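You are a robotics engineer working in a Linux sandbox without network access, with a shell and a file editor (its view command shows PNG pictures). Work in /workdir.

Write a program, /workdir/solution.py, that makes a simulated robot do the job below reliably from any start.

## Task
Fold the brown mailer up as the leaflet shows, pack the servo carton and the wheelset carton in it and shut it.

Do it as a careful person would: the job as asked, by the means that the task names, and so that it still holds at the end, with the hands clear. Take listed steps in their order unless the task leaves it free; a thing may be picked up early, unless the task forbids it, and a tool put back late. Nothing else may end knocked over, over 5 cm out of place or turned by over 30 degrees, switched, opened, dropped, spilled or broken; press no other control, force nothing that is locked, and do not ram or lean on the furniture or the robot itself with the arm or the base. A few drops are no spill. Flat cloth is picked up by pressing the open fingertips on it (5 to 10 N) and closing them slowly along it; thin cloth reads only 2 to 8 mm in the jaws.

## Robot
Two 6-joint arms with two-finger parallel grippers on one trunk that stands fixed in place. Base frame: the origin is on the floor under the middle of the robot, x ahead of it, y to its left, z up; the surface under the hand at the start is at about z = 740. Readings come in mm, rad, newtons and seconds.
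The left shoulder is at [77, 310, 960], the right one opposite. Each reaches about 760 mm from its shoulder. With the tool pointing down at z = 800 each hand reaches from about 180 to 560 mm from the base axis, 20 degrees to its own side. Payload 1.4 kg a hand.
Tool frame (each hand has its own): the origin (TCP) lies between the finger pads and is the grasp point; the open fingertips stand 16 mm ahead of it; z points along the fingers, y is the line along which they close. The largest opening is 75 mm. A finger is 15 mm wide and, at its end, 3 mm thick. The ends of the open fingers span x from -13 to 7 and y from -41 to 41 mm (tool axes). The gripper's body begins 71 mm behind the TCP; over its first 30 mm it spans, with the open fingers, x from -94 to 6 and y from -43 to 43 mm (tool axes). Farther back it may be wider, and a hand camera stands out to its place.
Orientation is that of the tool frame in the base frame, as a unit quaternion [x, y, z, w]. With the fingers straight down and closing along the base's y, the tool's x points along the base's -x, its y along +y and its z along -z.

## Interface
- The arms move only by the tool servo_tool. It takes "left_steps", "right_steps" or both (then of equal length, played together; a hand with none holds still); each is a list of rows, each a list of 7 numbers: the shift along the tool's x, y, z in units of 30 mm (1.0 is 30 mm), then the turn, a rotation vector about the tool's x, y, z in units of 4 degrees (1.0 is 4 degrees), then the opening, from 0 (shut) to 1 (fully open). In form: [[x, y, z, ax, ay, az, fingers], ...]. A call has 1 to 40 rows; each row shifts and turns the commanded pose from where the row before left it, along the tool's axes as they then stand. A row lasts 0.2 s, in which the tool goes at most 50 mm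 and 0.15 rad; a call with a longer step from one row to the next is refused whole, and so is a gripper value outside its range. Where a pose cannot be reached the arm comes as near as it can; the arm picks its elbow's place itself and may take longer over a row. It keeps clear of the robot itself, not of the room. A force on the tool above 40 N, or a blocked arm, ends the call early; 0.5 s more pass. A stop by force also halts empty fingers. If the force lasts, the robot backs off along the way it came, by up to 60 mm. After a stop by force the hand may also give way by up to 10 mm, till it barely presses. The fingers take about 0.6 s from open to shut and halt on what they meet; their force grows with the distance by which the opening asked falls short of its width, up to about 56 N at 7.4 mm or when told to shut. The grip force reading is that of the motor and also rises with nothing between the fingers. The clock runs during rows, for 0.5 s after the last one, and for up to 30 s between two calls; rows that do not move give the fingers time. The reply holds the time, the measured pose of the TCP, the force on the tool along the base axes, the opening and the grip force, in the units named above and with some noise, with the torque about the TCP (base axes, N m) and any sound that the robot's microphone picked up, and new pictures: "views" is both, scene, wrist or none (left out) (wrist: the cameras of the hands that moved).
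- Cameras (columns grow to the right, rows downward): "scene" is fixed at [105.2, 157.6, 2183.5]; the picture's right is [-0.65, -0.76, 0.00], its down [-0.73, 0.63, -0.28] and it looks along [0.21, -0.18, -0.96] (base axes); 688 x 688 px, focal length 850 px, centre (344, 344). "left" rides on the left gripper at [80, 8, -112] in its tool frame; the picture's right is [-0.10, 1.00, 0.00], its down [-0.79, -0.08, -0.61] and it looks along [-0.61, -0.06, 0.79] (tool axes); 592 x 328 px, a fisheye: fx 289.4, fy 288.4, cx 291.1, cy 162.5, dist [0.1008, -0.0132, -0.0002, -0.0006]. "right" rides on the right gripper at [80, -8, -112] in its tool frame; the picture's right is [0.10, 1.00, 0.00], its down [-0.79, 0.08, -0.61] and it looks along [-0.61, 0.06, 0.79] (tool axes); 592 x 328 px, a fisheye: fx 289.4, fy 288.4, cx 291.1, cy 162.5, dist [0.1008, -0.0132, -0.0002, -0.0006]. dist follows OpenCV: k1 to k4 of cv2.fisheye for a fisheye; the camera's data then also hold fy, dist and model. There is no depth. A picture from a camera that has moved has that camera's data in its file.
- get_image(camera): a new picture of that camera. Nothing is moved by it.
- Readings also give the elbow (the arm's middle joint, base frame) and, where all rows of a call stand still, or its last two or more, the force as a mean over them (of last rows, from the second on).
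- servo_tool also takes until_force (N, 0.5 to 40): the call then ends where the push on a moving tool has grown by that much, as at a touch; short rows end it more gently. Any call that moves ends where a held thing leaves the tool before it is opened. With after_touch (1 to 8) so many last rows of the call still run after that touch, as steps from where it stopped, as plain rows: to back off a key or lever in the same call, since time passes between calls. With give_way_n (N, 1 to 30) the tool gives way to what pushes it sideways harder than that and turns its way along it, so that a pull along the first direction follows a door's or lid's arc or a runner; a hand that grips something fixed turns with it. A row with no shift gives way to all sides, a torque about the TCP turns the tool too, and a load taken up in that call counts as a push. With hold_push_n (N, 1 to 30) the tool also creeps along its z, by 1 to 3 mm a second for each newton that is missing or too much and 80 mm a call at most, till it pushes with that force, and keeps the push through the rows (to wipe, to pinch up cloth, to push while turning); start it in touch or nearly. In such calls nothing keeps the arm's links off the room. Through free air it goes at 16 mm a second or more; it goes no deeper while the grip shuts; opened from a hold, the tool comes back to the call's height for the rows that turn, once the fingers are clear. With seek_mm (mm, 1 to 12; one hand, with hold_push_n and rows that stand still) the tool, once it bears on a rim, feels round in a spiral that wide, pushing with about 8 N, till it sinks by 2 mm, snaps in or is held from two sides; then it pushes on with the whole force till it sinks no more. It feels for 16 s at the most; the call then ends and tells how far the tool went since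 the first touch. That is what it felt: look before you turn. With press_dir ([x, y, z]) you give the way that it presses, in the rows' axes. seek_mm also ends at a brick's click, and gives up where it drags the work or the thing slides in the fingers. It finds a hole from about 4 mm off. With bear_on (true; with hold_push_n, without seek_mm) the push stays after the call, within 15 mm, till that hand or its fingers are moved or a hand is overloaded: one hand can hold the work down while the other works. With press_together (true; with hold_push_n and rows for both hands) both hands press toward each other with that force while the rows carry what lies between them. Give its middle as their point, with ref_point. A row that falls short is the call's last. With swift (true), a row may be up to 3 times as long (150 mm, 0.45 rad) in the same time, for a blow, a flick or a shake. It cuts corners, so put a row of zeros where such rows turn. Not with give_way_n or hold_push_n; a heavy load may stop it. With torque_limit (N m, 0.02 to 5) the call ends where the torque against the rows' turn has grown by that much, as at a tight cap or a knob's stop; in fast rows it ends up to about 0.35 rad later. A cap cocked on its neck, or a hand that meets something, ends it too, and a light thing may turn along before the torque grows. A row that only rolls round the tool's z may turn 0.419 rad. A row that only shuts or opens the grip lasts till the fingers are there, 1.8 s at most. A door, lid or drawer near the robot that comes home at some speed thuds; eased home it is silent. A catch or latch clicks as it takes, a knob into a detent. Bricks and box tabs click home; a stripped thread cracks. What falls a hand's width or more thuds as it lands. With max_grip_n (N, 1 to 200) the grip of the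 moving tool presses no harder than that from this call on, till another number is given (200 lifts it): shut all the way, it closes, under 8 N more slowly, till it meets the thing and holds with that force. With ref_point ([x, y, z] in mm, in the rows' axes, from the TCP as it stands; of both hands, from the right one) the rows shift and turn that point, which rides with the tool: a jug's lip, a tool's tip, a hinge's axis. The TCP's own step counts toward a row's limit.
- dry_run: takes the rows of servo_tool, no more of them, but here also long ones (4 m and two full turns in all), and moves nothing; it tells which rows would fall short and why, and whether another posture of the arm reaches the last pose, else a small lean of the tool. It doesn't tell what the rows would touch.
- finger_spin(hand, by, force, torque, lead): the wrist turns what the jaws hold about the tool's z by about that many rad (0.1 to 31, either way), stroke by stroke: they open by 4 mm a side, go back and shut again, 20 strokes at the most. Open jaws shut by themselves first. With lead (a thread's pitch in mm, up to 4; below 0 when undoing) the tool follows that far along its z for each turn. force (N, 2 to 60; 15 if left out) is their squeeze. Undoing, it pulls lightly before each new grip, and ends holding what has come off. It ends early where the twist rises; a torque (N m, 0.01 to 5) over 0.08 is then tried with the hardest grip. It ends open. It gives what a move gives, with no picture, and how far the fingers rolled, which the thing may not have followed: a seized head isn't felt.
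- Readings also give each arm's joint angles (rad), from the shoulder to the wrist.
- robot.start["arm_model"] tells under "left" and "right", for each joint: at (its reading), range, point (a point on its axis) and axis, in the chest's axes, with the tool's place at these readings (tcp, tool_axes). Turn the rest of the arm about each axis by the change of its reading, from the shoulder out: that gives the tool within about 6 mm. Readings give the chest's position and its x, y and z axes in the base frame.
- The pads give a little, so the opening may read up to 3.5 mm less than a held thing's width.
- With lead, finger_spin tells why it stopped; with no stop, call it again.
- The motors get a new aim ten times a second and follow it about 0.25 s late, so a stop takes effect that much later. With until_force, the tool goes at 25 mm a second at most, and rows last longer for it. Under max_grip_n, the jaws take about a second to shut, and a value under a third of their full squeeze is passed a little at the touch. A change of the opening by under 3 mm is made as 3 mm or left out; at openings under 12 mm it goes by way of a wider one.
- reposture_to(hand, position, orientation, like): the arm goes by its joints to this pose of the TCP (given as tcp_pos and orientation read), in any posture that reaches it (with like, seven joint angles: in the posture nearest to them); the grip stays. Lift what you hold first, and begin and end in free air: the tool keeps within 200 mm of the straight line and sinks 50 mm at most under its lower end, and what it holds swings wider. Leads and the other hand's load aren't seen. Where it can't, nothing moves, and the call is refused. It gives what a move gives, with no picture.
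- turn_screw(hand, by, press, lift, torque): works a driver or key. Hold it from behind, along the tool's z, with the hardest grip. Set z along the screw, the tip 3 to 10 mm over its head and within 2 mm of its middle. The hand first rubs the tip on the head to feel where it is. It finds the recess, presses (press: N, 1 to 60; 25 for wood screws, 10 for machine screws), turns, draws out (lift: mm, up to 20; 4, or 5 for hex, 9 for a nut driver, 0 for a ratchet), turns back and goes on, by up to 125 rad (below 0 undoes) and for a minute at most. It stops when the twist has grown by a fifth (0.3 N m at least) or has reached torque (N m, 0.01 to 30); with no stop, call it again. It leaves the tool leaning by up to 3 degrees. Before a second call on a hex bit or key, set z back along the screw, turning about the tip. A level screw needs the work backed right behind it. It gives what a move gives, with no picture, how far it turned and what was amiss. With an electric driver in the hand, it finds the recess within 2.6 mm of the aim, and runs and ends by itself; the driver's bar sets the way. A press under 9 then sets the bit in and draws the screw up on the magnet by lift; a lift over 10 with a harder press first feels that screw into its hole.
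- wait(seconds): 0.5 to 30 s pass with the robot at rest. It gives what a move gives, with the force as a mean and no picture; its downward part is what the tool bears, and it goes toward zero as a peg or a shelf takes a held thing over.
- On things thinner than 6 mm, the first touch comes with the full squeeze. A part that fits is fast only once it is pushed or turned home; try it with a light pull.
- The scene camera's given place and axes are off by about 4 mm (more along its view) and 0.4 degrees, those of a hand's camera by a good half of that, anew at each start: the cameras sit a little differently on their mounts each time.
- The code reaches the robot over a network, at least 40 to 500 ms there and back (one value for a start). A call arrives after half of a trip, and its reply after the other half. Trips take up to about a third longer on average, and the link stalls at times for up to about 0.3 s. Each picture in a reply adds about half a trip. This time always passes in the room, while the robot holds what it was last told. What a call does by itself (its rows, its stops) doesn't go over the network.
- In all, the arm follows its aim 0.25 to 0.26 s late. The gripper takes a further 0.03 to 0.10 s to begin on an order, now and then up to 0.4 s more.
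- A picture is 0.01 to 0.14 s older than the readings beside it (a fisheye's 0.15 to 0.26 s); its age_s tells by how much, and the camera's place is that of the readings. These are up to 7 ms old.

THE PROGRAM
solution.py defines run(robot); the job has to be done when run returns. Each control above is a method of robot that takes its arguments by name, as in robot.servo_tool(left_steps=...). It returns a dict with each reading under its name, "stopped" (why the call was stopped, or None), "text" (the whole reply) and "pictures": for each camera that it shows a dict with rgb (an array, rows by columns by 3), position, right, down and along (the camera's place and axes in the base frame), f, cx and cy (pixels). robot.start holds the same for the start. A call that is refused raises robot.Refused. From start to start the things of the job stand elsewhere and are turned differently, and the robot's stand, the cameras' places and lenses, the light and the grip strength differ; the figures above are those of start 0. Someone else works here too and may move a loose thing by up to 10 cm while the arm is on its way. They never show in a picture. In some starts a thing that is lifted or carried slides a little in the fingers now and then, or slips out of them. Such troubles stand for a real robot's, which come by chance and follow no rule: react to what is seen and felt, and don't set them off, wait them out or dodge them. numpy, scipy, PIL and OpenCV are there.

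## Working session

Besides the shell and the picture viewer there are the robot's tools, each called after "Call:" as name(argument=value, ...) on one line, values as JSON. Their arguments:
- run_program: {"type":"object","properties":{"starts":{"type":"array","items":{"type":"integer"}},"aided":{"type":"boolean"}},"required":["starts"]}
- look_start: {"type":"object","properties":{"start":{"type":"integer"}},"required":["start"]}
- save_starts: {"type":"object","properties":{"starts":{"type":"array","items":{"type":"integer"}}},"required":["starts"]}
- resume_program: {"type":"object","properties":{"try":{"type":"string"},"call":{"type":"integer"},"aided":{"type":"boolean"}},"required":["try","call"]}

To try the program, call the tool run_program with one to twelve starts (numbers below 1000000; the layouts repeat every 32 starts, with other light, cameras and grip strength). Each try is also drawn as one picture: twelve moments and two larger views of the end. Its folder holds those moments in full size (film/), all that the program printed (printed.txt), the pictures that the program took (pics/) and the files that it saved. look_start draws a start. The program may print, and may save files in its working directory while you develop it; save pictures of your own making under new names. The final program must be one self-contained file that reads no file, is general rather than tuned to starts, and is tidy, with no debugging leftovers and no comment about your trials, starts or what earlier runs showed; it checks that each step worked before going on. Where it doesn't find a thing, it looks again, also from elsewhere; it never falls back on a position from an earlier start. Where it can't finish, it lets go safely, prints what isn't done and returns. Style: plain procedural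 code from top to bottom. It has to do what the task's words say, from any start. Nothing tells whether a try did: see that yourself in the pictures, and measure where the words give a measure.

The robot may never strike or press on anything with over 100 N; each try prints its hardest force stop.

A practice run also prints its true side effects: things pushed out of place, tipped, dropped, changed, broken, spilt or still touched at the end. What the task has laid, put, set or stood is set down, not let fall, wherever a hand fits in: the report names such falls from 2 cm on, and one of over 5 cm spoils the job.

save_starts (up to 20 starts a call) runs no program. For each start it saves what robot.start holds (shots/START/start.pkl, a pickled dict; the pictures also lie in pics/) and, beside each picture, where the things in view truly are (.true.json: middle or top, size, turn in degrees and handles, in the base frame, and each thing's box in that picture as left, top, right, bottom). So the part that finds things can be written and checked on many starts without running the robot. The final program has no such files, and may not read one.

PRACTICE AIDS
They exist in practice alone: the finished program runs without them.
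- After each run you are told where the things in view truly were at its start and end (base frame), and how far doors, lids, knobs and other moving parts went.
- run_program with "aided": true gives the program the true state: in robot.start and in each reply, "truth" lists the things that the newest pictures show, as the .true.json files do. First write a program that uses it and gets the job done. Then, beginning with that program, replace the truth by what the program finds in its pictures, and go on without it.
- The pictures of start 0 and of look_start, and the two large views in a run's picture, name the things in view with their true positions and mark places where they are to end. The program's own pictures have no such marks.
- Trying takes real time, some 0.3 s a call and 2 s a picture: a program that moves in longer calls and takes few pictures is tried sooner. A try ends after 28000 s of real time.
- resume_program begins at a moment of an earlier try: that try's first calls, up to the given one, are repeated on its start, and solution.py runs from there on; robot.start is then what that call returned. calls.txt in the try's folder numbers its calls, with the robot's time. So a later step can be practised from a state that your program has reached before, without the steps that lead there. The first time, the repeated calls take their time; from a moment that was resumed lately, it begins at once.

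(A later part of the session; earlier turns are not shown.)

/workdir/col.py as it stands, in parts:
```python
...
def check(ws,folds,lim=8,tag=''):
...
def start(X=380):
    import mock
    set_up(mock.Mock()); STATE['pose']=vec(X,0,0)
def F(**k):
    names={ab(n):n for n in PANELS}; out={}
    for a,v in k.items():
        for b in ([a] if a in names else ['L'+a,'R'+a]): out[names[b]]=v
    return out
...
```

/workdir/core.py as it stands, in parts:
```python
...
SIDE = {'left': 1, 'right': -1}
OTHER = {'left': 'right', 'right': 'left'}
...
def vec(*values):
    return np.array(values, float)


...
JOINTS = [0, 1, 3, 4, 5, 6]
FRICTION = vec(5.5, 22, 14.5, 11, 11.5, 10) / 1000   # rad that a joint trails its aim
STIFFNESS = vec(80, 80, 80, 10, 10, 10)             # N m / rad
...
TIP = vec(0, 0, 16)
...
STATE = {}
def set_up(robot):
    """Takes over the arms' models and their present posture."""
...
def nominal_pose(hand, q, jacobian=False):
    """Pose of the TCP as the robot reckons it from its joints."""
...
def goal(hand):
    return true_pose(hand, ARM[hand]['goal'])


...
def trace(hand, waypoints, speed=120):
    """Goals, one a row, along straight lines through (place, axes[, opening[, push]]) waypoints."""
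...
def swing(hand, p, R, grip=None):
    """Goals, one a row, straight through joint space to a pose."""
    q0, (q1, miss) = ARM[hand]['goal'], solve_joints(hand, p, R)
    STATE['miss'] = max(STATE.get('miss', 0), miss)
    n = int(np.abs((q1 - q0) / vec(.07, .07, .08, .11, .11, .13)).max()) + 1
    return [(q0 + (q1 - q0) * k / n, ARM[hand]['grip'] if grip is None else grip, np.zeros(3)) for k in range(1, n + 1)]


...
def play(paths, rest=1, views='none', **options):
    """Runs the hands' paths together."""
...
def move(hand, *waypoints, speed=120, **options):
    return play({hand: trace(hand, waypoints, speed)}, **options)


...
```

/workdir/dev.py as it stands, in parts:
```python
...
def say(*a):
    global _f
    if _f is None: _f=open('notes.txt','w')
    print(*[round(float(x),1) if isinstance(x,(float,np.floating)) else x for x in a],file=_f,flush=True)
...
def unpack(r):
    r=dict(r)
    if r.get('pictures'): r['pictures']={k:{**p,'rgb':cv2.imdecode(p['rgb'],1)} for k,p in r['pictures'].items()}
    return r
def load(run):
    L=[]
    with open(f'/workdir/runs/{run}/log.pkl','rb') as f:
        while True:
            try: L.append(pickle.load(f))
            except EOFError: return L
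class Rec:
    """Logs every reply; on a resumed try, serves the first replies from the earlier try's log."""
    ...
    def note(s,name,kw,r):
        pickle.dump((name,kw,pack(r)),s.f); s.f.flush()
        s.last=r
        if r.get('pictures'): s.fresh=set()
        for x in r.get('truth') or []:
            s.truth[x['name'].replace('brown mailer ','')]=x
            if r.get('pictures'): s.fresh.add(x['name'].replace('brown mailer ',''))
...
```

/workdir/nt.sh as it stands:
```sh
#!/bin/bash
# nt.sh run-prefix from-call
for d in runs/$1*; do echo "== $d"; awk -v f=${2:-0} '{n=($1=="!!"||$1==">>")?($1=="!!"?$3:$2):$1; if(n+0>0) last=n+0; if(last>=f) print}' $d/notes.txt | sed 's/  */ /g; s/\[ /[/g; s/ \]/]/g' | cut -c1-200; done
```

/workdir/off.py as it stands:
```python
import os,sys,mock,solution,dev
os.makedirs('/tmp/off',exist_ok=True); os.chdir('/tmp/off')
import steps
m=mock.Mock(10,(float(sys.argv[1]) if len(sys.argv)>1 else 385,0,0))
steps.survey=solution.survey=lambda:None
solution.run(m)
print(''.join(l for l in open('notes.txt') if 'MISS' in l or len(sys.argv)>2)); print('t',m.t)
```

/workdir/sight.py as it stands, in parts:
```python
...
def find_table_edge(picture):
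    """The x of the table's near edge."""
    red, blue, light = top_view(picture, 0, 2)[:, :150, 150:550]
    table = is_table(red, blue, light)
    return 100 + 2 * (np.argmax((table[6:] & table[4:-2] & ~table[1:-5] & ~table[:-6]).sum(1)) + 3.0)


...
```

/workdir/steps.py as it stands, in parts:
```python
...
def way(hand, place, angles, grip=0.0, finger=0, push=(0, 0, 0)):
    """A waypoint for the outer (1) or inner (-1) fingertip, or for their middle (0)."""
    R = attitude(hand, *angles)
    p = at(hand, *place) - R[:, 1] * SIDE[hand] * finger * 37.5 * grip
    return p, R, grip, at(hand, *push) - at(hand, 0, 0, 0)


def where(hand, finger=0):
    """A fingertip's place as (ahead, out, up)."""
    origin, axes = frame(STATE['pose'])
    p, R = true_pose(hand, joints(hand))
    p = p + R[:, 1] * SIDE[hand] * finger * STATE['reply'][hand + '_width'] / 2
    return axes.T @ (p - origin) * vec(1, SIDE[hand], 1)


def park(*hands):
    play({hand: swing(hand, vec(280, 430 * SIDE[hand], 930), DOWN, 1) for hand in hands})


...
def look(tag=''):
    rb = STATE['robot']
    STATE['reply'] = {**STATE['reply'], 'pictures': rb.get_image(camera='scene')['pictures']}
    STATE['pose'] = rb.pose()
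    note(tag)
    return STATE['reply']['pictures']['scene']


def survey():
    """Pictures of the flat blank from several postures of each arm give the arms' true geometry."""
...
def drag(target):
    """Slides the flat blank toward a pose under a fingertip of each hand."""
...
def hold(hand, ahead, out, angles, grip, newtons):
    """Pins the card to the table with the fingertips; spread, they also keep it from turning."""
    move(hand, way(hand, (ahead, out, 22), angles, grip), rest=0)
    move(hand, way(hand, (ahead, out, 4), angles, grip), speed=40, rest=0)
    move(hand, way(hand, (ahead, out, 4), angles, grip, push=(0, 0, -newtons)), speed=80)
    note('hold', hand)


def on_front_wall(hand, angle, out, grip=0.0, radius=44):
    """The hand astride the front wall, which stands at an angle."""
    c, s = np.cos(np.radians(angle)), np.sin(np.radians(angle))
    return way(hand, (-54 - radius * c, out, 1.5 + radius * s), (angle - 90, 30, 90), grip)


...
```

Call:
resume_program(try="018_start15", call=15, aided=true)

```text
start 15: the program ran to its end; ended at 108 s after 27 calls; force stops 0; side effects: swap box is still touched; picture: runs/019_start15/film.png
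truly, at the start (base frame, mm): brown mailer middle [466.0, -48.0, 741.0], turned -102.0 degrees; servo carton middle [497.0, 254.0, 750.0], turned 159.0 degrees; brown mailer inside top [470.0, -49.0, 743.0], turned -102.0 degrees; wheelset carton middle [537.0, -374.0, 749.0], turned 172.0 degrees; brown mailer left front ear middle [407.0, 76.0, 741.0], turned to -0.0 degrees (shut 90.0, open 0.0); brown mailer front wall middle [382.0, -30.0, 741.0], turned to 0.0 degrees (shut 90.0, open 0.0); brown mailer left outer wall middle [492.0, 70.0, 741.0], turned to -0.0 degrees (shut 90.0, open 0.0); brown mailer left wall top middle [500.0, 105.0, 741.0], turned to 0.0 degrees (shut 90.0, open 0.0); brown mailer left inner wall middle [508.0, 139.0, 741.0], turned to 0.0 degrees (shut 90.0, open 0.0); brown mailer right front ear middle [360.0, -136.0, 741.0], turned to -0.0 degrees (shut 90.0, open 0.0); brown mailer left back ear middle [573.0, 40.0, 741.0], turned to 0.0 degrees (shut 90.0, open 0.0); brown mailer back wall middle [551.0, -67.0, 741.0], turned to -0.0 degrees (shut 90.0, open 0.0); brown mailer right outer wall middle [440.0, -167.0, 741.0], turned to -0.0 degrees (shut 90.0, open 0.0); brown mailer right inner wall middle [425.0, -236.0, 741.0], turned to 0.0 degrees (shut 90.0, open 0.0); brown mailer right wall top middle [433.0, -202.0, 741.0], turned to 0.0 degrees (shut 90.0, open 0.0); brown mailer right back ear middle [526.0, -173.0, 741.0], turned to 0.0 degrees (shut 90.0, open 0.0)
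truly, at the end (base frame, mm): brown mailer middle [408.0, -26.0, 741.0], turned -91.0 degrees; servo carton middle [497.0, 254.0, 750.0], turned 159.0 degrees; brown mailer inside top [412.0, -26.0, 743.0], turned -91.0 degrees; wheelset carton middle [537.0, -374.0, 749.0], turned 172.0 degrees; brown mailer right outer wall middle [405.0, -147.0, 742.0], turned to 0.0 degrees (shut 90.0, open 0.0); brown mailer right back ear middle [491.0, -137.0, 742.0], turned to 0.0 degrees (shut 90.0, open 0.0); brown mailer left front ear middle [325.0, 85.0, 742.0], turned to 0.0 degrees (shut 90.0, open 0.0); brown mailer right wall top middle [405.0, -183.0, 742.0], turned to 0.0 degrees (shut 90.0, open 0.0); brown mailer front wall middle [322.0, -24.0, 742.0], turned to 0.0 degrees (shut 90.0, open 0.0); brown mailer back wall middle [495.0, -28.0, 741.0], turned to 0.0 degrees (shut 90.0, open 0.0); brown mailer right front ear middle [320.0, -133.0, 742.0], turned to 0.0 degrees (shut 90.0, open 0.0); brown mailer right inner wall middle [404.0, -218.0, 742.0], turned to 0.0 degrees (shut 90.0, open 0.0); brown mailer right lid wing middle [577.0, -131.0, 742.0], turned to 0.0 degrees (shut 90.0, open 0.0); brown mailer left outer wall middle [410.0, 95.0, 742.0], turned to -0.0 degrees (shut 90.0, open 0.0); brown mailer lid middle [579.0, -30.0, 742.0], turned to -0.0 degrees (shut 90.0, open 0.0); brown mailer left wall top middle [411.0, 131.0, 742.0], turned to 0.0 degrees (shut 90.0, open 0.0)
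truly, parts that move: brown mailer left front ear turns from 90 (shut) to 0 (open) degrees: -0 at the start, -0 to -0 on the way, 0 at the end; brown mailer front wall turns from 90 (shut) to 0 (open) degrees: 0 at the start, 0 to 0 on the way, 0 at the end; brown mailer left outer wall turns from 90 (shut) to 0 (open) degrees: -0 at the start, -0 to -0 on the way, -0 at the end; brown mailer left wall top turns from 90 (shut) to 0 (open) degrees: 0 at the start, 0 to 0 on the way, 0 at the end; brown mailer left inner wall turns from 90 (shut) to 0 (open) degrees: 0 at the start, 0 to 0 on the way, 0 at the end; brown mailer right front ear turns from 90 (shut) to 0 (open) degrees: -0 at the start, -0 to -0 on the way, 0 at the end; brown mailer left back ear turns from 90 (shut) to 0 (open) degrees: 0 at the start, 0 to 0 on the way, 0 at the end; brown mailer back wall turns from 90 (shut) to 0 (open) degrees: -0 at the start, -0 to -0 on the way, 0 at the end
```

```bash
cd /workdir && ./nt.sh 019 24
```

```text
== runs/019_start15
26 83 down l [-16.1 85.5 3.] F [-0.6 -1. 9.4] f [0.4 0.1 -5.1]
26 83 down r [-11.7 87.8 3.7] F [-1.3 1.9 10.3] f [0.4 -0.4 -4.8]
short [-3.6 -1.2 -0.] [-1.3 -1.9 0.]
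29 87 dragged [407. -27. -1.] 
34 95 hold r [12.2 62.7 2.6] F [-2.3 0.8 21.] f [0. 0. -15.1]
35 95 held [408. -26. -1.] 
 >> 36 ["left hand out of reach, approached as far as the arm can: row 8 (row 8: the arm would meet the robot's body; short by 10.0 mm and 0.017 rad)"]
36 97 under l [-143.5 58.1 -6.8] F [1.2 -0.3 3.] f [17.4 -7.8 -3.2]
37 99 to 20 l [-138.5 55.8 21.3] F [-1.8 -0.5 -3.8] f [14.3 -6.2 0.4] [408. -26. -1.] 
38 100 to 40 l [-128.6 57.4 34.1] F [-0.7 0.2 -4.2] f [10.5 -3.4 5.4] [408. -26. -1.] 
39 102 to 60 l [-112.8 57.5 43.6] F [-1.8 -0.2 -2.5] f [8.6 -2. 6.9] [408. -26. -1.] 
40 104 to 80 l [-93.9 55.2 55.9] F [-4.4 3.6 0.6] f [16.4 -8.1 -17.9] [408. -26. -1.] 
41 105 to 100 l [-80.6 59.5 46.1] F [-5.6 3.2 0.9] f [13.6 -7.5 -23.7] [408. -26. -1.] 
42 108 back l [-147.8 63.8 11.2] F [1.7 0.1 3.9] f [19.2 -9.4 -6.3] [408. -26. -1.] 
```

```bash
cd /workdir && cat > t.py <<'E'
from col import *; from steps import *
start(460)
for pin,pl in (((15,35,90),(15,25,4)),((20,35,90),(5,25,4)),((10,38,90),(5,30,4))):
  for d in (0,30,68):
    a=np.radians(d); check({'right':way('right',pl,pin),'left':way('left',(-54-63*np.cos(a),25,3+63*np.sin(a)),(min(-14,-d/2.8),22+d/9,90),.4,-1)},F(FW=d),0,tag=str((pin,d)))
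  check({'right':way('right',pl,pin),'left':on_front_wall('left',68,25,.4)},F(FW=68),0)
E
python3 t.py
cat > solution.py <<'E'
import sys; sys.path.insert(0,'/workdir')
from steps import *
from dev import Rec
def run(robot):
    robot=Rec(robot,'018_start15',24) if hasattr(robot,'dry_run') else robot
    set_up(robot); park('left','right'); look('start'); survey()
    STATE['edge']=find_table_edge(look()); say('edge',STATE['edge'])
    target=vec(max(400,STATE['edge']+150),-30,0)
    drag(target); look('dragged')
    play({h:trace(h,[(goal(h)[0]+[0,60*SIDE[h],50],goal(h)[1])]) for h in SIDE})
    hand='left'
    other, out, length, grip = OTHER[hand], 25, 65.2, .4
    angles, pin = (-14, 22, 90), (15, 35, 90)
    play({other: swing(other, *way(other, (10, 25, 70), pin)[:3]),
          hand: swing(hand, *way(hand, (-128, out, 70), angles, grip, -1)[:3])}, rest=0)
    hold(other, 10, 25, pin, 0, 14)
    look('held')
    move(hand, way(hand, (-125, out, 16), angles, grip, -1))
    move(hand, way(hand, (-125, out, -2), angles, grip, -1), speed=30)
    note('land', hand, -1)
    low = where(hand, -1)[2]
    move(hand, way(hand, (-117, out, -2), angles, grip, -1, (2, 0, -1)), way(hand, (-117, out, -2), angles, grip, -1, (5.5, 0, -1)), speed=40)
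    note('edge', hand, -1)
    for group in ((0,2,4),(8,12),(16,20),(24,28,32),(36,40,44),(48,52,56),(60,64,68)):
        points = []
        for degrees in group:
            a = np.radians(degrees)
            radial, across = vec(-np.cos(a), 0, np.sin(a)), vec(np.sin(a), 0, np.cos(a))
            points.append(way(hand, vec(-54, out, low) + (length - 2) * radial, (min(-14, -degrees / 2.8), 22 + degrees / 9, 90), grip, -1,
                              across * (.5+2.5 * a) - 5.5 * radial))
        move(hand, *points, speed=25, views='wrist')
        note(f'peel {degrees}', hand, -1)
    move(hand, on_front_wall(hand, 68, out, grip), speed=30, views='wrist')
    note('astride', hand, -1)
    move(hand, on_front_wall(hand, 68, out), speed=30, rest=5, views='wrist', max_grip_n=30)
    note('pinched %.1f' % STATE['reply'][hand + '_width'], hand)
E
python3 off.py 460
```

```text
((15, 35, 90), 0) r[24, 66, 56, 55, 52, -60] outer-tip:T-1 inner-tip:T-0 | l[44, 32, 122, 2, 84, -47] inner-tip:T-0 | hands88
((15, 35, 90), 30) r[24, 66, 56, 55, 52, -60] outer-tip:T-1 inner-tip:T-0 | l[42, 26, 121, 5, 80, -49]  | hands83
((15, 35, 90), 68) r[24, 66, 56, 55, 52, -60] outer-tip:T-1 inner-tip:T-0 | l[40, 22, 126, -4, 82, -53]  | hands68
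 r[24, 66, 56, 55, 52, -60] outer-tip:T-1 inner-tip:T-0 | l[40, 25, 127, -8, 80, -53]  | hands74
((20, 35, 90), 0) r[24, 70, 50, 62, 50, -60] outer-tip:T-1 inner-tip:T-0 | l[44, 32, 122, 2, 84, -47] inner-tip:T-0 | hands87
((20, 35, 90), 30) r[24, 70, 50, 62, 50, -60] outer-tip:T-1 inner-tip:T-0 | l[42, 26, 121, 5, 80, -49]  | hands84
((20, 35, 90), 68) r[24, 70, 50, 62, 50, -60] outer-tip:T-1 inner-tip:T-0 | l[40, 22, 126, -4, 82, -53]  | hands69
 r[24, 70, 50, 62, 50, -60] outer-tip:T-1 inner-tip:T-0 | l[40, 25, 127, -8, 80, -53]  | hands75
((10, 38, 90), 0) r[24, 57, 75, 39, 52, -60] outer-tip:T-1 inner-tip:T-1 | l[44, 32, 122, 2, 84, -47] inner-tip:T-0 | hands70
((10, 38, 90), 30) r[24, 57, 75, 39, 52, -60] outer-tip:T-1 inner-tip:T-1 | l[42, 26, 121, 5, 80, -49]  | hands64
((10, 38, 90), 68) r[24, 57, 75, 39, 52, -60] outer-tip:T-1 inner-tip:T-1 | l[40, 22, 126, -4, 82, -53]  | hands51
 r[24, 57, 75, 39, 52, -60] outer-tip:T-1 inner-tip:T-1 | l[40, 25, 127, -8, 80, -53]  | hands56

t 46.40000000000001
```

Call:
resume_program(try="018_start15", call=24, aided=true)

```text
start 15: the program ran to its end; ended at 108 s after 18 calls; force stops 0; side effects: swap box is still touched; picture: runs/020_start15/film.png
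truly, at the start (base frame, mm): brown mailer middle [466.0, -48.0, 741.0], turned -102.0 degrees; servo carton middle [497.0, 254.0, 750.0], turned 159.0 degrees; brown mailer inside top [470.0, -49.0, 743.0], turned -102.0 degrees; wheelset carton middle [537.0, -374.0, 749.0], turned 172.0 degrees; brown mailer left front ear middle [407.0, 76.0, 741.0], turned to -0.0 degrees (shut 90.0, open 0.0); brown mailer front wall middle [382.0, -30.0, 741.0], turned to 0.0 degrees (shut 90.0, open 0.0); brown mailer left outer wall middle [492.0, 70.0, 741.0], turned to -0.0 degrees (shut 90.0, open 0.0); brown mailer left wall top middle [500.0, 105.0, 741.0], turned to 0.0 degrees (shut 90.0, open 0.0); brown mailer left inner wall middle [508.0, 139.0, 741.0], turned to 0.0 degrees (shut 90.0, open 0.0); brown mailer right front ear middle [360.0, -136.0, 741.0], turned to -0.0 degrees (shut 90.0, open 0.0); brown mailer left back ear middle [573.0, 40.0, 741.0], turned to 0.0 degrees (shut 90.0, open 0.0); brown mailer back wall middle [551.0, -67.0, 741.0], turned to -0.0 degrees (shut 90.0, open 0.0); brown mailer right outer wall middle [440.0, -167.0, 741.0], turned to -0.0 degrees (shut 90.0, open 0.0); brown mailer right inner wall middle [425.0, -236.0, 741.0], turned to 0.0 degrees (shut 90.0, open 0.0); brown mailer right wall top middle [433.0, -202.0, 741.0], turned to 0.0 degrees (shut 90.0, open 0.0); brown mailer right back ear middle [526.0, -173.0, 741.0], turned to 0.0 degrees (shut 90.0, open 0.0)
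truly, at the end (base frame, mm): brown mailer middle [472.0, -30.0, 741.0], turned -96.0 degrees; servo carton middle [497.0, 254.0, 750.0], turned 159.0 degrees; brown mailer inside top [476.0, -30.0, 743.0], turned -96.0 degrees; wheelset carton middle [537.0, -374.0, 749.0], turned 172.0 degrees; brown mailer front wall middle [386.0, -20.0, 742.0], turned to 1.1 degrees (shut 90.0, open 0.0); brown mailer back wall middle [558.0, -39.0, 741.0], turned to 0.0 degrees (shut 90.0, open 0.0); brown mailer right outer wall middle [459.0, -150.0, 742.0], turned to 0.0 degrees (shut 90.0, open 0.0); brown mailer left front ear middle [399.0, 88.0, 742.0], turned to 0.0 degrees (shut 90.0, open 0.0); brown mailer right back ear middle [545.0, -147.0, 742.0], turned to 0.0 degrees (shut 90.0, open 0.0); brown mailer left outer wall middle [485.0, 91.0, 742.0], turned to 0.0 degrees (shut 90.0, open 0.0); brown mailer right wall top middle [455.0, -186.0, 742.0], turned to 0.0 degrees (shut 90.0, open 0.0); brown mailer right front ear middle [375.0, -129.0, 742.0], turned to 0.0 degrees (shut 90.0, open 0.0); brown mailer left wall top middle [489.0, 126.0, 742.0], turned to 0.0 degrees (shut 90.0, open 0.0); brown mailer right inner wall middle [451.0, -221.0, 742.0], turned to 0.0 degrees (shut 90.0, open 0.0); brown mailer lid middle [642.0, -48.0, 741.0], turned to -0.0 degrees (shut 90.0, open 0.0); brown mailer left back ear middle [568.0, 69.0, 742.0], turned to 0.0 degrees (shut 90.0, open 0.0)
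truly, parts that move: brown mailer left front ear turns from 90 (shut) to 0 (open) degrees: -0 at the start, -0 to -0 on the way, 0 at the end; brown mailer front wall turns from 90 (shut) to 0 (open) degrees: 0 at the start, 0 to 1.1 on the way, 1.1 at the end; brown mailer left outer wall turns from 90 (shut) to 0 (open) degrees: -0 at the start, -0 to -0 on the way, 0 at the end; brown mailer left wall top turns from 90 (shut) to 0 (open) degrees: 0 at the start, 0 to 0 on the way, 0 at the end; brown mailer left inner wall turns from 90 (shut) to 0 (open) degrees: 0 at the start, 0 to 0 on the way, 0 at the end; brown mailer right front ear turns from 90 (shut) to 0 (open) degrees: -0 at the start, -0 to -0 on the way, 0 at the end; brown mailer left back ear turns from 90 (shut) to 0 (open) degrees: 0 at the start, 0 to 0 on the way, 0 at the end; brown mailer back wall turns from 90 (shut) to 0 (open) degrees: -0 at the start, -0 to -0 on the way, 0 at the end
```

```bash
cd /workdir && ./nt.sh 020 25
```

```text
== runs/020_start15
29 89 hold r [9.3 27.4 2.4] F [-3.6 1.7 17.8] f [-0.1 0.2 -12.5]
30 89 held [470. -29. -5.] 
32 92 land l [-127.2 27.8 1.1] F [-0.8 -1.1 7.6] f [1.1 -1.1 -2.4]
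33 94 edge l [-120.4 28.2 1.8] F [-8.3 2.6 5.9] f [7.2 -1.2 -4.]
34 95 peel 4 l [-120.1 29. 2.] F [-2.1 -3.9 -2.7] f [5.7 -0.4 0.7] [470. -29. -5.] 
35 96 peel 12 l [-87.5 25. 26.4] F [0.1 -0.8 -2.] f [0.3 0.5 2.5] [472. -30. -6.] FW=1.1
36 98 peel 20 l [-75.8 20.5 38.7] F [-1. -0.3 -3.9] f [0.1 0.2 0.3] [472. -30. -6.] FW=1.1
37 99 peel 32 l [-72.7 23.9 46.5] F [-1.1 0. -3.3] f [-0.5 0.5 0.8] [472. -30. -6.] FW=1.1
38 100 peel 44 l [-68.6 26.9 53.9] F [4.8 -4.4 -1.7] f [-0. 0.1 0.3] [472. -30. -6.] FW=1.1
39 102 peel 56 l [-64.1 31.7 57.9] F [4.6 -4.4 -0.8] f [-0.3 0. 0.5] [472. -30. -6.] FW=1.1
40 103 peel 68 l [-62.2 37.3 56.5] F [3.8 -3.6 -2.] f [-0.5 0.1 0.8] [472. -30. -6.] FW=1.1
41 105 astride l [-82.1 28.4 36.7] F [-0. -0.7 3.] f [-0.7 -0.1 0.7] [472. -30. -6.] FW=1.1
42 108 pinched 0.0 l [-70.4 28.6 40.5] F [-0.7 -0.5 2.4] f [-0.4 0.1 0.6] [472. -30. -6.] FW=1.1
```

```bash
cd /workdir && cat > t.py <<'E'
import dev,core,numpy as np
from core import *
class S: pass
for run,hand,rows in (('017_start15','left',{49:([-16.8,12.1,-40.3,-103.1,33.3,-30.3],[-.9,.8,-.7,.9,-1,-.9]),50:([-15.1,-31.5,-45.7,-92.8,31.4,-29.4],[-1,-1,-1,1,-1,-1]),51:([-16.1,-36.6,-45,-86,30.1,-30.4],[-1,-1,-1,1,-1,-1]),52:([-15,-39.1,-48.6,-70.9,28.2,-29.1],[-1,-1,-1,1,-1,-1]),53:([-16.5,-40,-48.2,-66.9,23.9,-25.2],[-1,-1,-1,1,-1,-1]),42:([-8,-24.7,-24.6,27.7,3.2,-6.1],[-1,-1,-1,1,-1,-1]),63:([-16.4,-42.1,-46.8,-71.6,28,-23.5],[-1,-1,-1,1,-1,-1])}),
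   ('009_start10','right',{41:([27,-20.7,-14.5,38.6,-53.8,27.7],[1,-1,-1,1,1,1]),42:([27.2,-19.5,-11.4,36.7,-47.9,32.7],[1,-1,-1,1,1,1]),52:([26.4,-22.5,-7.8,33.2,-41.8,30.9],[1,-1,-1,1,1,1])})):
    L=dev.load(run); s=S(); s.start=dev.unpack(L[0][2]); set_up(s)
    for n,(d,sense) in rows.items():
        q=np.array(L[n][2][hand+'_joint angles'])[JOINTS]; q0=np.array(L[n-1][2][hand+'_joint angles'])[JOINTS]
        p,R,axes,points=nominal_pose(hand,q,True); J=np.cross(axes,p+R@TIP-points)/1000
        tau=(np.array(d)/1000-np.array(sense)*FRICTION)*STIFFNESS; w=1/(FRICTION*STIFFNESS)
        F=np.linalg.lstsq(J*w[:,None],tau*w,rcond=None)[0]
        print(n,'F',F,'resid mrad',(tau-J@F)/STIFFNESS*1000,'moved',(q-q0)*1000)
    print((J*1000).round())
E
python3 t.py; python3 sheet.py 020_start15 34 35 l 2
```

```text
49 F [ 5.2 -1.  -0.6] resid mrad [ 0.5  3.9 -6.2  0.6  0.7  0.7] moved [-1.  0. -2.  0.  0. -2.]
50 F [ 4.6 -0.7  0.1] resid mrad [ 2.   2.  -8.2  0.8  2.6  0.7] moved [-2. -1.  0.  0.  2. -1.]
51 F [ 4.1 -0.2  1.5] resid mrad [ 1.6  1.7 -7.1  1.1  1.8 -1.5] moved [ 0.  0. -2.  2.  1.  0.]
52 F [3.2 0.5 2.8] resid mrad [  2.6   3.3 -11.9   1.9   2.9  -2.8] moved [-2. -7.  0.  3.  2. -2.]
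53 F [2.7 0.8 4. ] resid mrad [  1.    6.8 -10.7   1.2   1.2  -0.1] moved [  0. -11.  -9.  25.   4.  -5.]
42 F [-0.9  1.6  1.9] resid mrad [  2.    3.9 -11.4   0.9   3.1   2.4] moved [  0. -10.   0.   2.   0.  -2.]
63 F [2.9 0.4 4.4] resid mrad [-0.   7.2 -7.2  0.2  0.3  2.7] moved [-2. -8. -7. 15.  4. -6.]
[[-250. -342.   -0.]
 [-161.  119. -404.]
 [-337.  249. -256.]
 [-203.  150.  -67.]
 [ 110.  150.    2.]
 [ -43.    6.   -9.]]
41 F [-1.7  3.5  0.2] resid mrad [ 1.8 -0.2 -4.9  0.5  2.6  0.9] moved [  2. -44.   0.  37.  -1.   4.]
42 F [-1.5  3.5 -0.7] resid mrad [ 2.2 -2.8 -3.4  0.2  5.   6.8] moved [ 10. -43. -14.  56.   1.   5.]
52 F [-1.4  3.2 -1.2] resid mrad [ 2.7 -7.7 -0.4 -0.   5.5  6.5] moved [ 30. -71. -19.  86.   2.  25.]
[[-114.  400.    0.]
 [-148.  -30. -395.]
 [-369.  -74. -257.]
 [-250.  -50.  -36.]
 [  45. -174.  -31.]
 [ -15.   41.    7.]]
```

View /workdir/v/a.png

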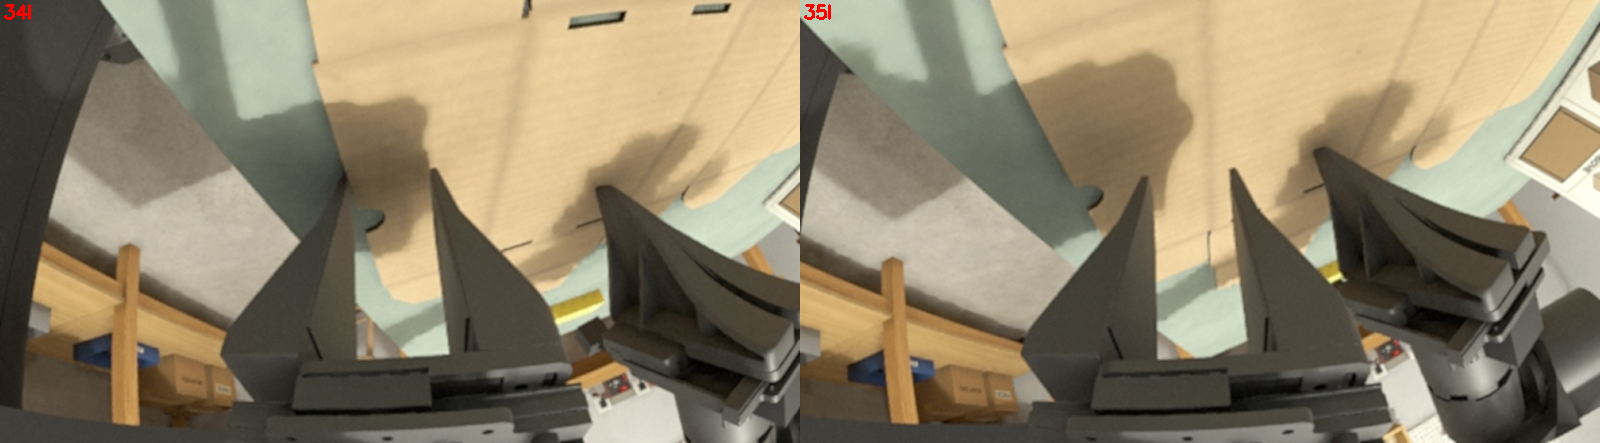

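```bash
cd /workdir && cat > solution.py <<'E'
import sys; sys.path.insert(0,'/workdir')
from steps import *
from dev import Rec
def run(robot):
    robot=Rec(robot,'019_start15',35) if hasattr(robot,'dry_run') else robot
    set_up(robot); park('left','right'); look('start'); survey()
    STATE['edge']=find_table_edge(look()); say('edge',STATE['edge'])
    target=vec(402,-30,0)
    for k in range(2):
        drag(target); look('dragged')
    play({h:trace(h,[(goal(h)[0]+[0,60*SIDE[h],50],goal(h)[1])]) for h in SIDE})
    hand,other='left','right'
    play({other: swing(other, *way(other, (15, 60, 70), (0,38,90),.8)[:3]), hand: swing(hand, *way(hand, (-135, 60, 70), (-20,25,90))[:3])}, rest=0)
    hold(other,15,60,(0,38,90),.8,16); look('held')
    out=50;grip=.6;A=(-20,22,90)
    move(hand,way(hand,(-130,out,30),A,grip,-1),way(hand,(-130,out,-14),A,grip,-1),speed=60); note('down',hand,-1)
    move(hand,way(hand,(-113,out,-12),A,grip,-1,(5,0,0)),speed=40); note('edge',hand,-1)
    for group in ((2,4),(8,),(12,),(16,20),(24,28,32),(36,40,44),(48,52,56),(60,64,68),(74,80,86,92)):
        points = []
        for degrees in group:
            a = np.radians(degrees)
            radial, across = vec(-np.cos(a), 0, np.sin(a)), vec(np.sin(a), 0, np.cos(a))
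            points.append(way(hand, vec(-54, out, -10) + 60 * radial, A, grip, -1, across * min(degrees/3,4) - 5 * radial))
        move(hand, *points, speed=25, views='wrist')
        note(f'peel {degrees}', hand, -1)
    move(hand,way(hand,(-100,out,35),A,grip,-1),way(hand,(-130,out,25),A,grip,-1),views='wrist',speed=40); note('back',hand,-1)
E
python3 off.py 400
```

```text
t 54.40000000000001
```

Call:
resume_program(try="019_start15", call=35, aided=true)

```text
start 15: the program ran to its end; ended at 116 s after 12 calls; force stops 0; side effects: swap box is still touched; picture: runs/021_start15/film.png
truly, at the start (base frame, mm): brown mailer middle [466.0, -48.0, 741.0], turned -102.0 degrees; servo carton middle [497.0, 254.0, 750.0], turned 159.0 degrees; brown mailer inside top [470.0, -49.0, 743.0], turned -102.0 degrees; wheelset carton middle [537.0, -374.0, 749.0], turned 172.0 degrees; brown mailer left front ear middle [407.0, 76.0, 741.0], turned to -0.0 degrees (shut 90.0, open 0.0); brown mailer front wall middle [382.0, -30.0, 741.0], turned to 0.0 degrees (shut 90.0, open 0.0); brown mailer left outer wall middle [492.0, 70.0, 741.0], turned to -0.0 degrees (shut 90.0, open 0.0); brown mailer left wall top middle [500.0, 105.0, 741.0], turned to 0.0 degrees (shut 90.0, open 0.0); brown mailer left inner wall middle [508.0, 139.0, 741.0], turned to 0.0 degrees (shut 90.0, open 0.0); brown mailer right front ear middle [360.0, -136.0, 741.0], turned to -0.0 degrees (shut 90.0, open 0.0); brown mailer left back ear middle [573.0, 40.0, 741.0], turned to 0.0 degrees (shut 90.0, open 0.0); brown mailer back wall middle [551.0, -67.0, 741.0], turned to -0.0 degrees (shut 90.0, open 0.0); brown mailer right outer wall middle [440.0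, -167.0, 741.0], turned to -0.0 degrees (shut 90.0, open 0.0); brown mailer right inner wall middle [425.0, -236.0, 741.0], turned to 0.0 degrees (shut 90.0, open 0.0); brown mailer right wall top middle [433.0, -202.0, 741.0], turned to 0.0 degrees (shut 90.0, open 0.0); brown mailer right back ear middle [526.0, -173.0, 741.0], turned to 0.0 degrees (shut 90.0, open 0.0)
truly, at the end (base frame, mm): brown mailer middle [418.0, -22.0, 741.0], turned -97.0 degrees; servo carton middle [497.0, 254.0, 750.0], turned 159.0 degrees; brown mailer inside top [422.0, -22.0, 743.0], turned -97.0 degrees; wheelset carton middle [537.0, -374.0, 749.0], turned 172.0 degrees; brown mailer right outer wall middle [403.0, -142.0, 742.0], turned to 0.0 degrees (shut 90.0, open 0.0); brown mailer front wall middle [335.0, -11.0, 753.0], turned to 21.7 degrees (shut 90.0, open 0.0); brown mailer right back ear middle [489.0, -140.0, 742.0], turned to 0.0 degrees (shut 90.0, open 0.0); brown mailer right wall top middle [399.0, -177.0, 742.0], turned to 0.0 degrees (shut 90.0, open 0.0); brown mailer left front ear middle [349.0, 96.0, 753.0], turned to 0.0 degrees (shut 90.0, open 0.0); brown mailer back wall middle [504.0, -32.0, 741.0], turned to 0.0 degrees (shut 90.0, open 0.0); brown mailer right front ear middle [323.0, -119.0, 753.0], turned to 0.0 degrees (shut 90.0, open 0.0); brown mailer right inner wall middle [394.0, -212.0, 742.0], turned to 0.0 degrees (shut 90.0, open 0.0); brown mailer right lid wing middle [576.0, -143.0, 742.0], turned to 0.0 degrees (shut 90.0, open 0.0); brown mailer left outer wall middle [433.0, 98.0, 742.0], turned to 0.0 degrees (shut 90.0, open 0.0); brown mailer lid middle [588.0, -43.0, 741.0], turned to -0.0 degrees (shut 90.0, open 0.0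); brown mailer left wall top middle [438.0, 134.0, 742.0], turned to 0.0 degrees (shut 90.0, open 0.0)
truly, parts that move: brown mailer left front ear turns from 90 (shut) to 0 (open) degrees: -0 at the start, -0 to -0 on the way, 0 at the end; brown mailer front wall turns from 90 (shut) to 0 (open) degrees: 0 at the start, 0 to 45 on the way, 21.7 at the end; brown mailer left outer wall turns from 90 (shut) to 0 (open) degrees: -0 at the start, -0 to -0 on the way, 0 at the end; brown mailer left wall top turns from 90 (shut) to 0 (open) degrees: 0 at the start, 0 to 0 on the way, 0 at the end; brown mailer left inner wall turns from 90 (shut) to 0 (open) degrees: 0 at the start, 0 to 0 on the way, 0 at the end; brown mailer right front ear turns from 90 (shut) to 0 (open) degrees: -0 at the start, -0 to -0 on the way, 0 at the end; brown mailer left back ear turns from 90 (shut) to 0 (open) degrees: 0 at the start, 0 to 0 on the way, 0 at the end; brown mailer back wall turns from 90 (shut) to 0 (open) degrees: -0 at the start, -0 to 0.1 on the way, 0 at the end
```

```bash
cd /workdir && ./nt.sh 021 35
```

```text
== runs/021_start15
35 95 held [408. -26. -1.] 
36 98 down l [-132.8 55.7 -12.2] F [-3.4 1.5 11.5] f [1.7 -1.8 -3.1]
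37 100 edge l [-114.7 52.1 -11.2] F [-10.8 4.6 5.3] f [7.3 -1.6 -5.7]
38 101 peel 4 l [-113.2 52.9 -6.5] F [-4.7 1.3 -5.6] f [5.7 -0.9 -1.6] [409. -26. -2.] FW=4.2
39 102 peel 8 l [-111.6 54.4 -2.6] F [-5.7 3.2 -6.6] f [4.9 -0.6 1.4] [410. -25. -2.] FW=7.6
40 103 peel 12 l [-110.5 55.1 -0.1] F [-6.1 1.9 -6.8] f [4.7 -0.4 3.] [411. -25. -3.] FW=9.8
41 104 peel 20 l [-106.9 57.4 7.1] F [-5.5 2.4 -7.4] f [3.6 0.1 3.8] [412. -24. -4.] FW=15.9
42 106 peel 32 l [-99.6 61.5 17.] F [-5.7 2.3 -7.] f [2.5 0. 5.3] [415. -23. -5.] FW=25.6
43 107 peel 44 l [-94.2 63. 23.8] F [-6.4 0.7 -5.7] f [3.1 -0.3 2.7] [416. -23. -6.] FW=32.5
44 109 peel 56 l [-90.2 64.3 28.4] F [-5.6 0.7 -4.6] f [3.1 0.1 2.3] [417. -22. -6.] FW=37.4
45 110 peel 68 l [-85.3 64.2 33.5] F [-9.1 4.5 0.1] f [4. 0. 0.9] [417. -22. -6.] FW=43.5
46 112 peel 92 l [-81.3 69. 26.] F [-9.3 3.6 1.4] f [3.8 0.7 1.3] [418. -22. -7.] FW=45.0
47 115 back l [-131.7 51.5 23.9] F [2.8 -3.2 -1.6] f [0.7 -0.4 -1.7] [418. -22. -7.] FW=21.7
```

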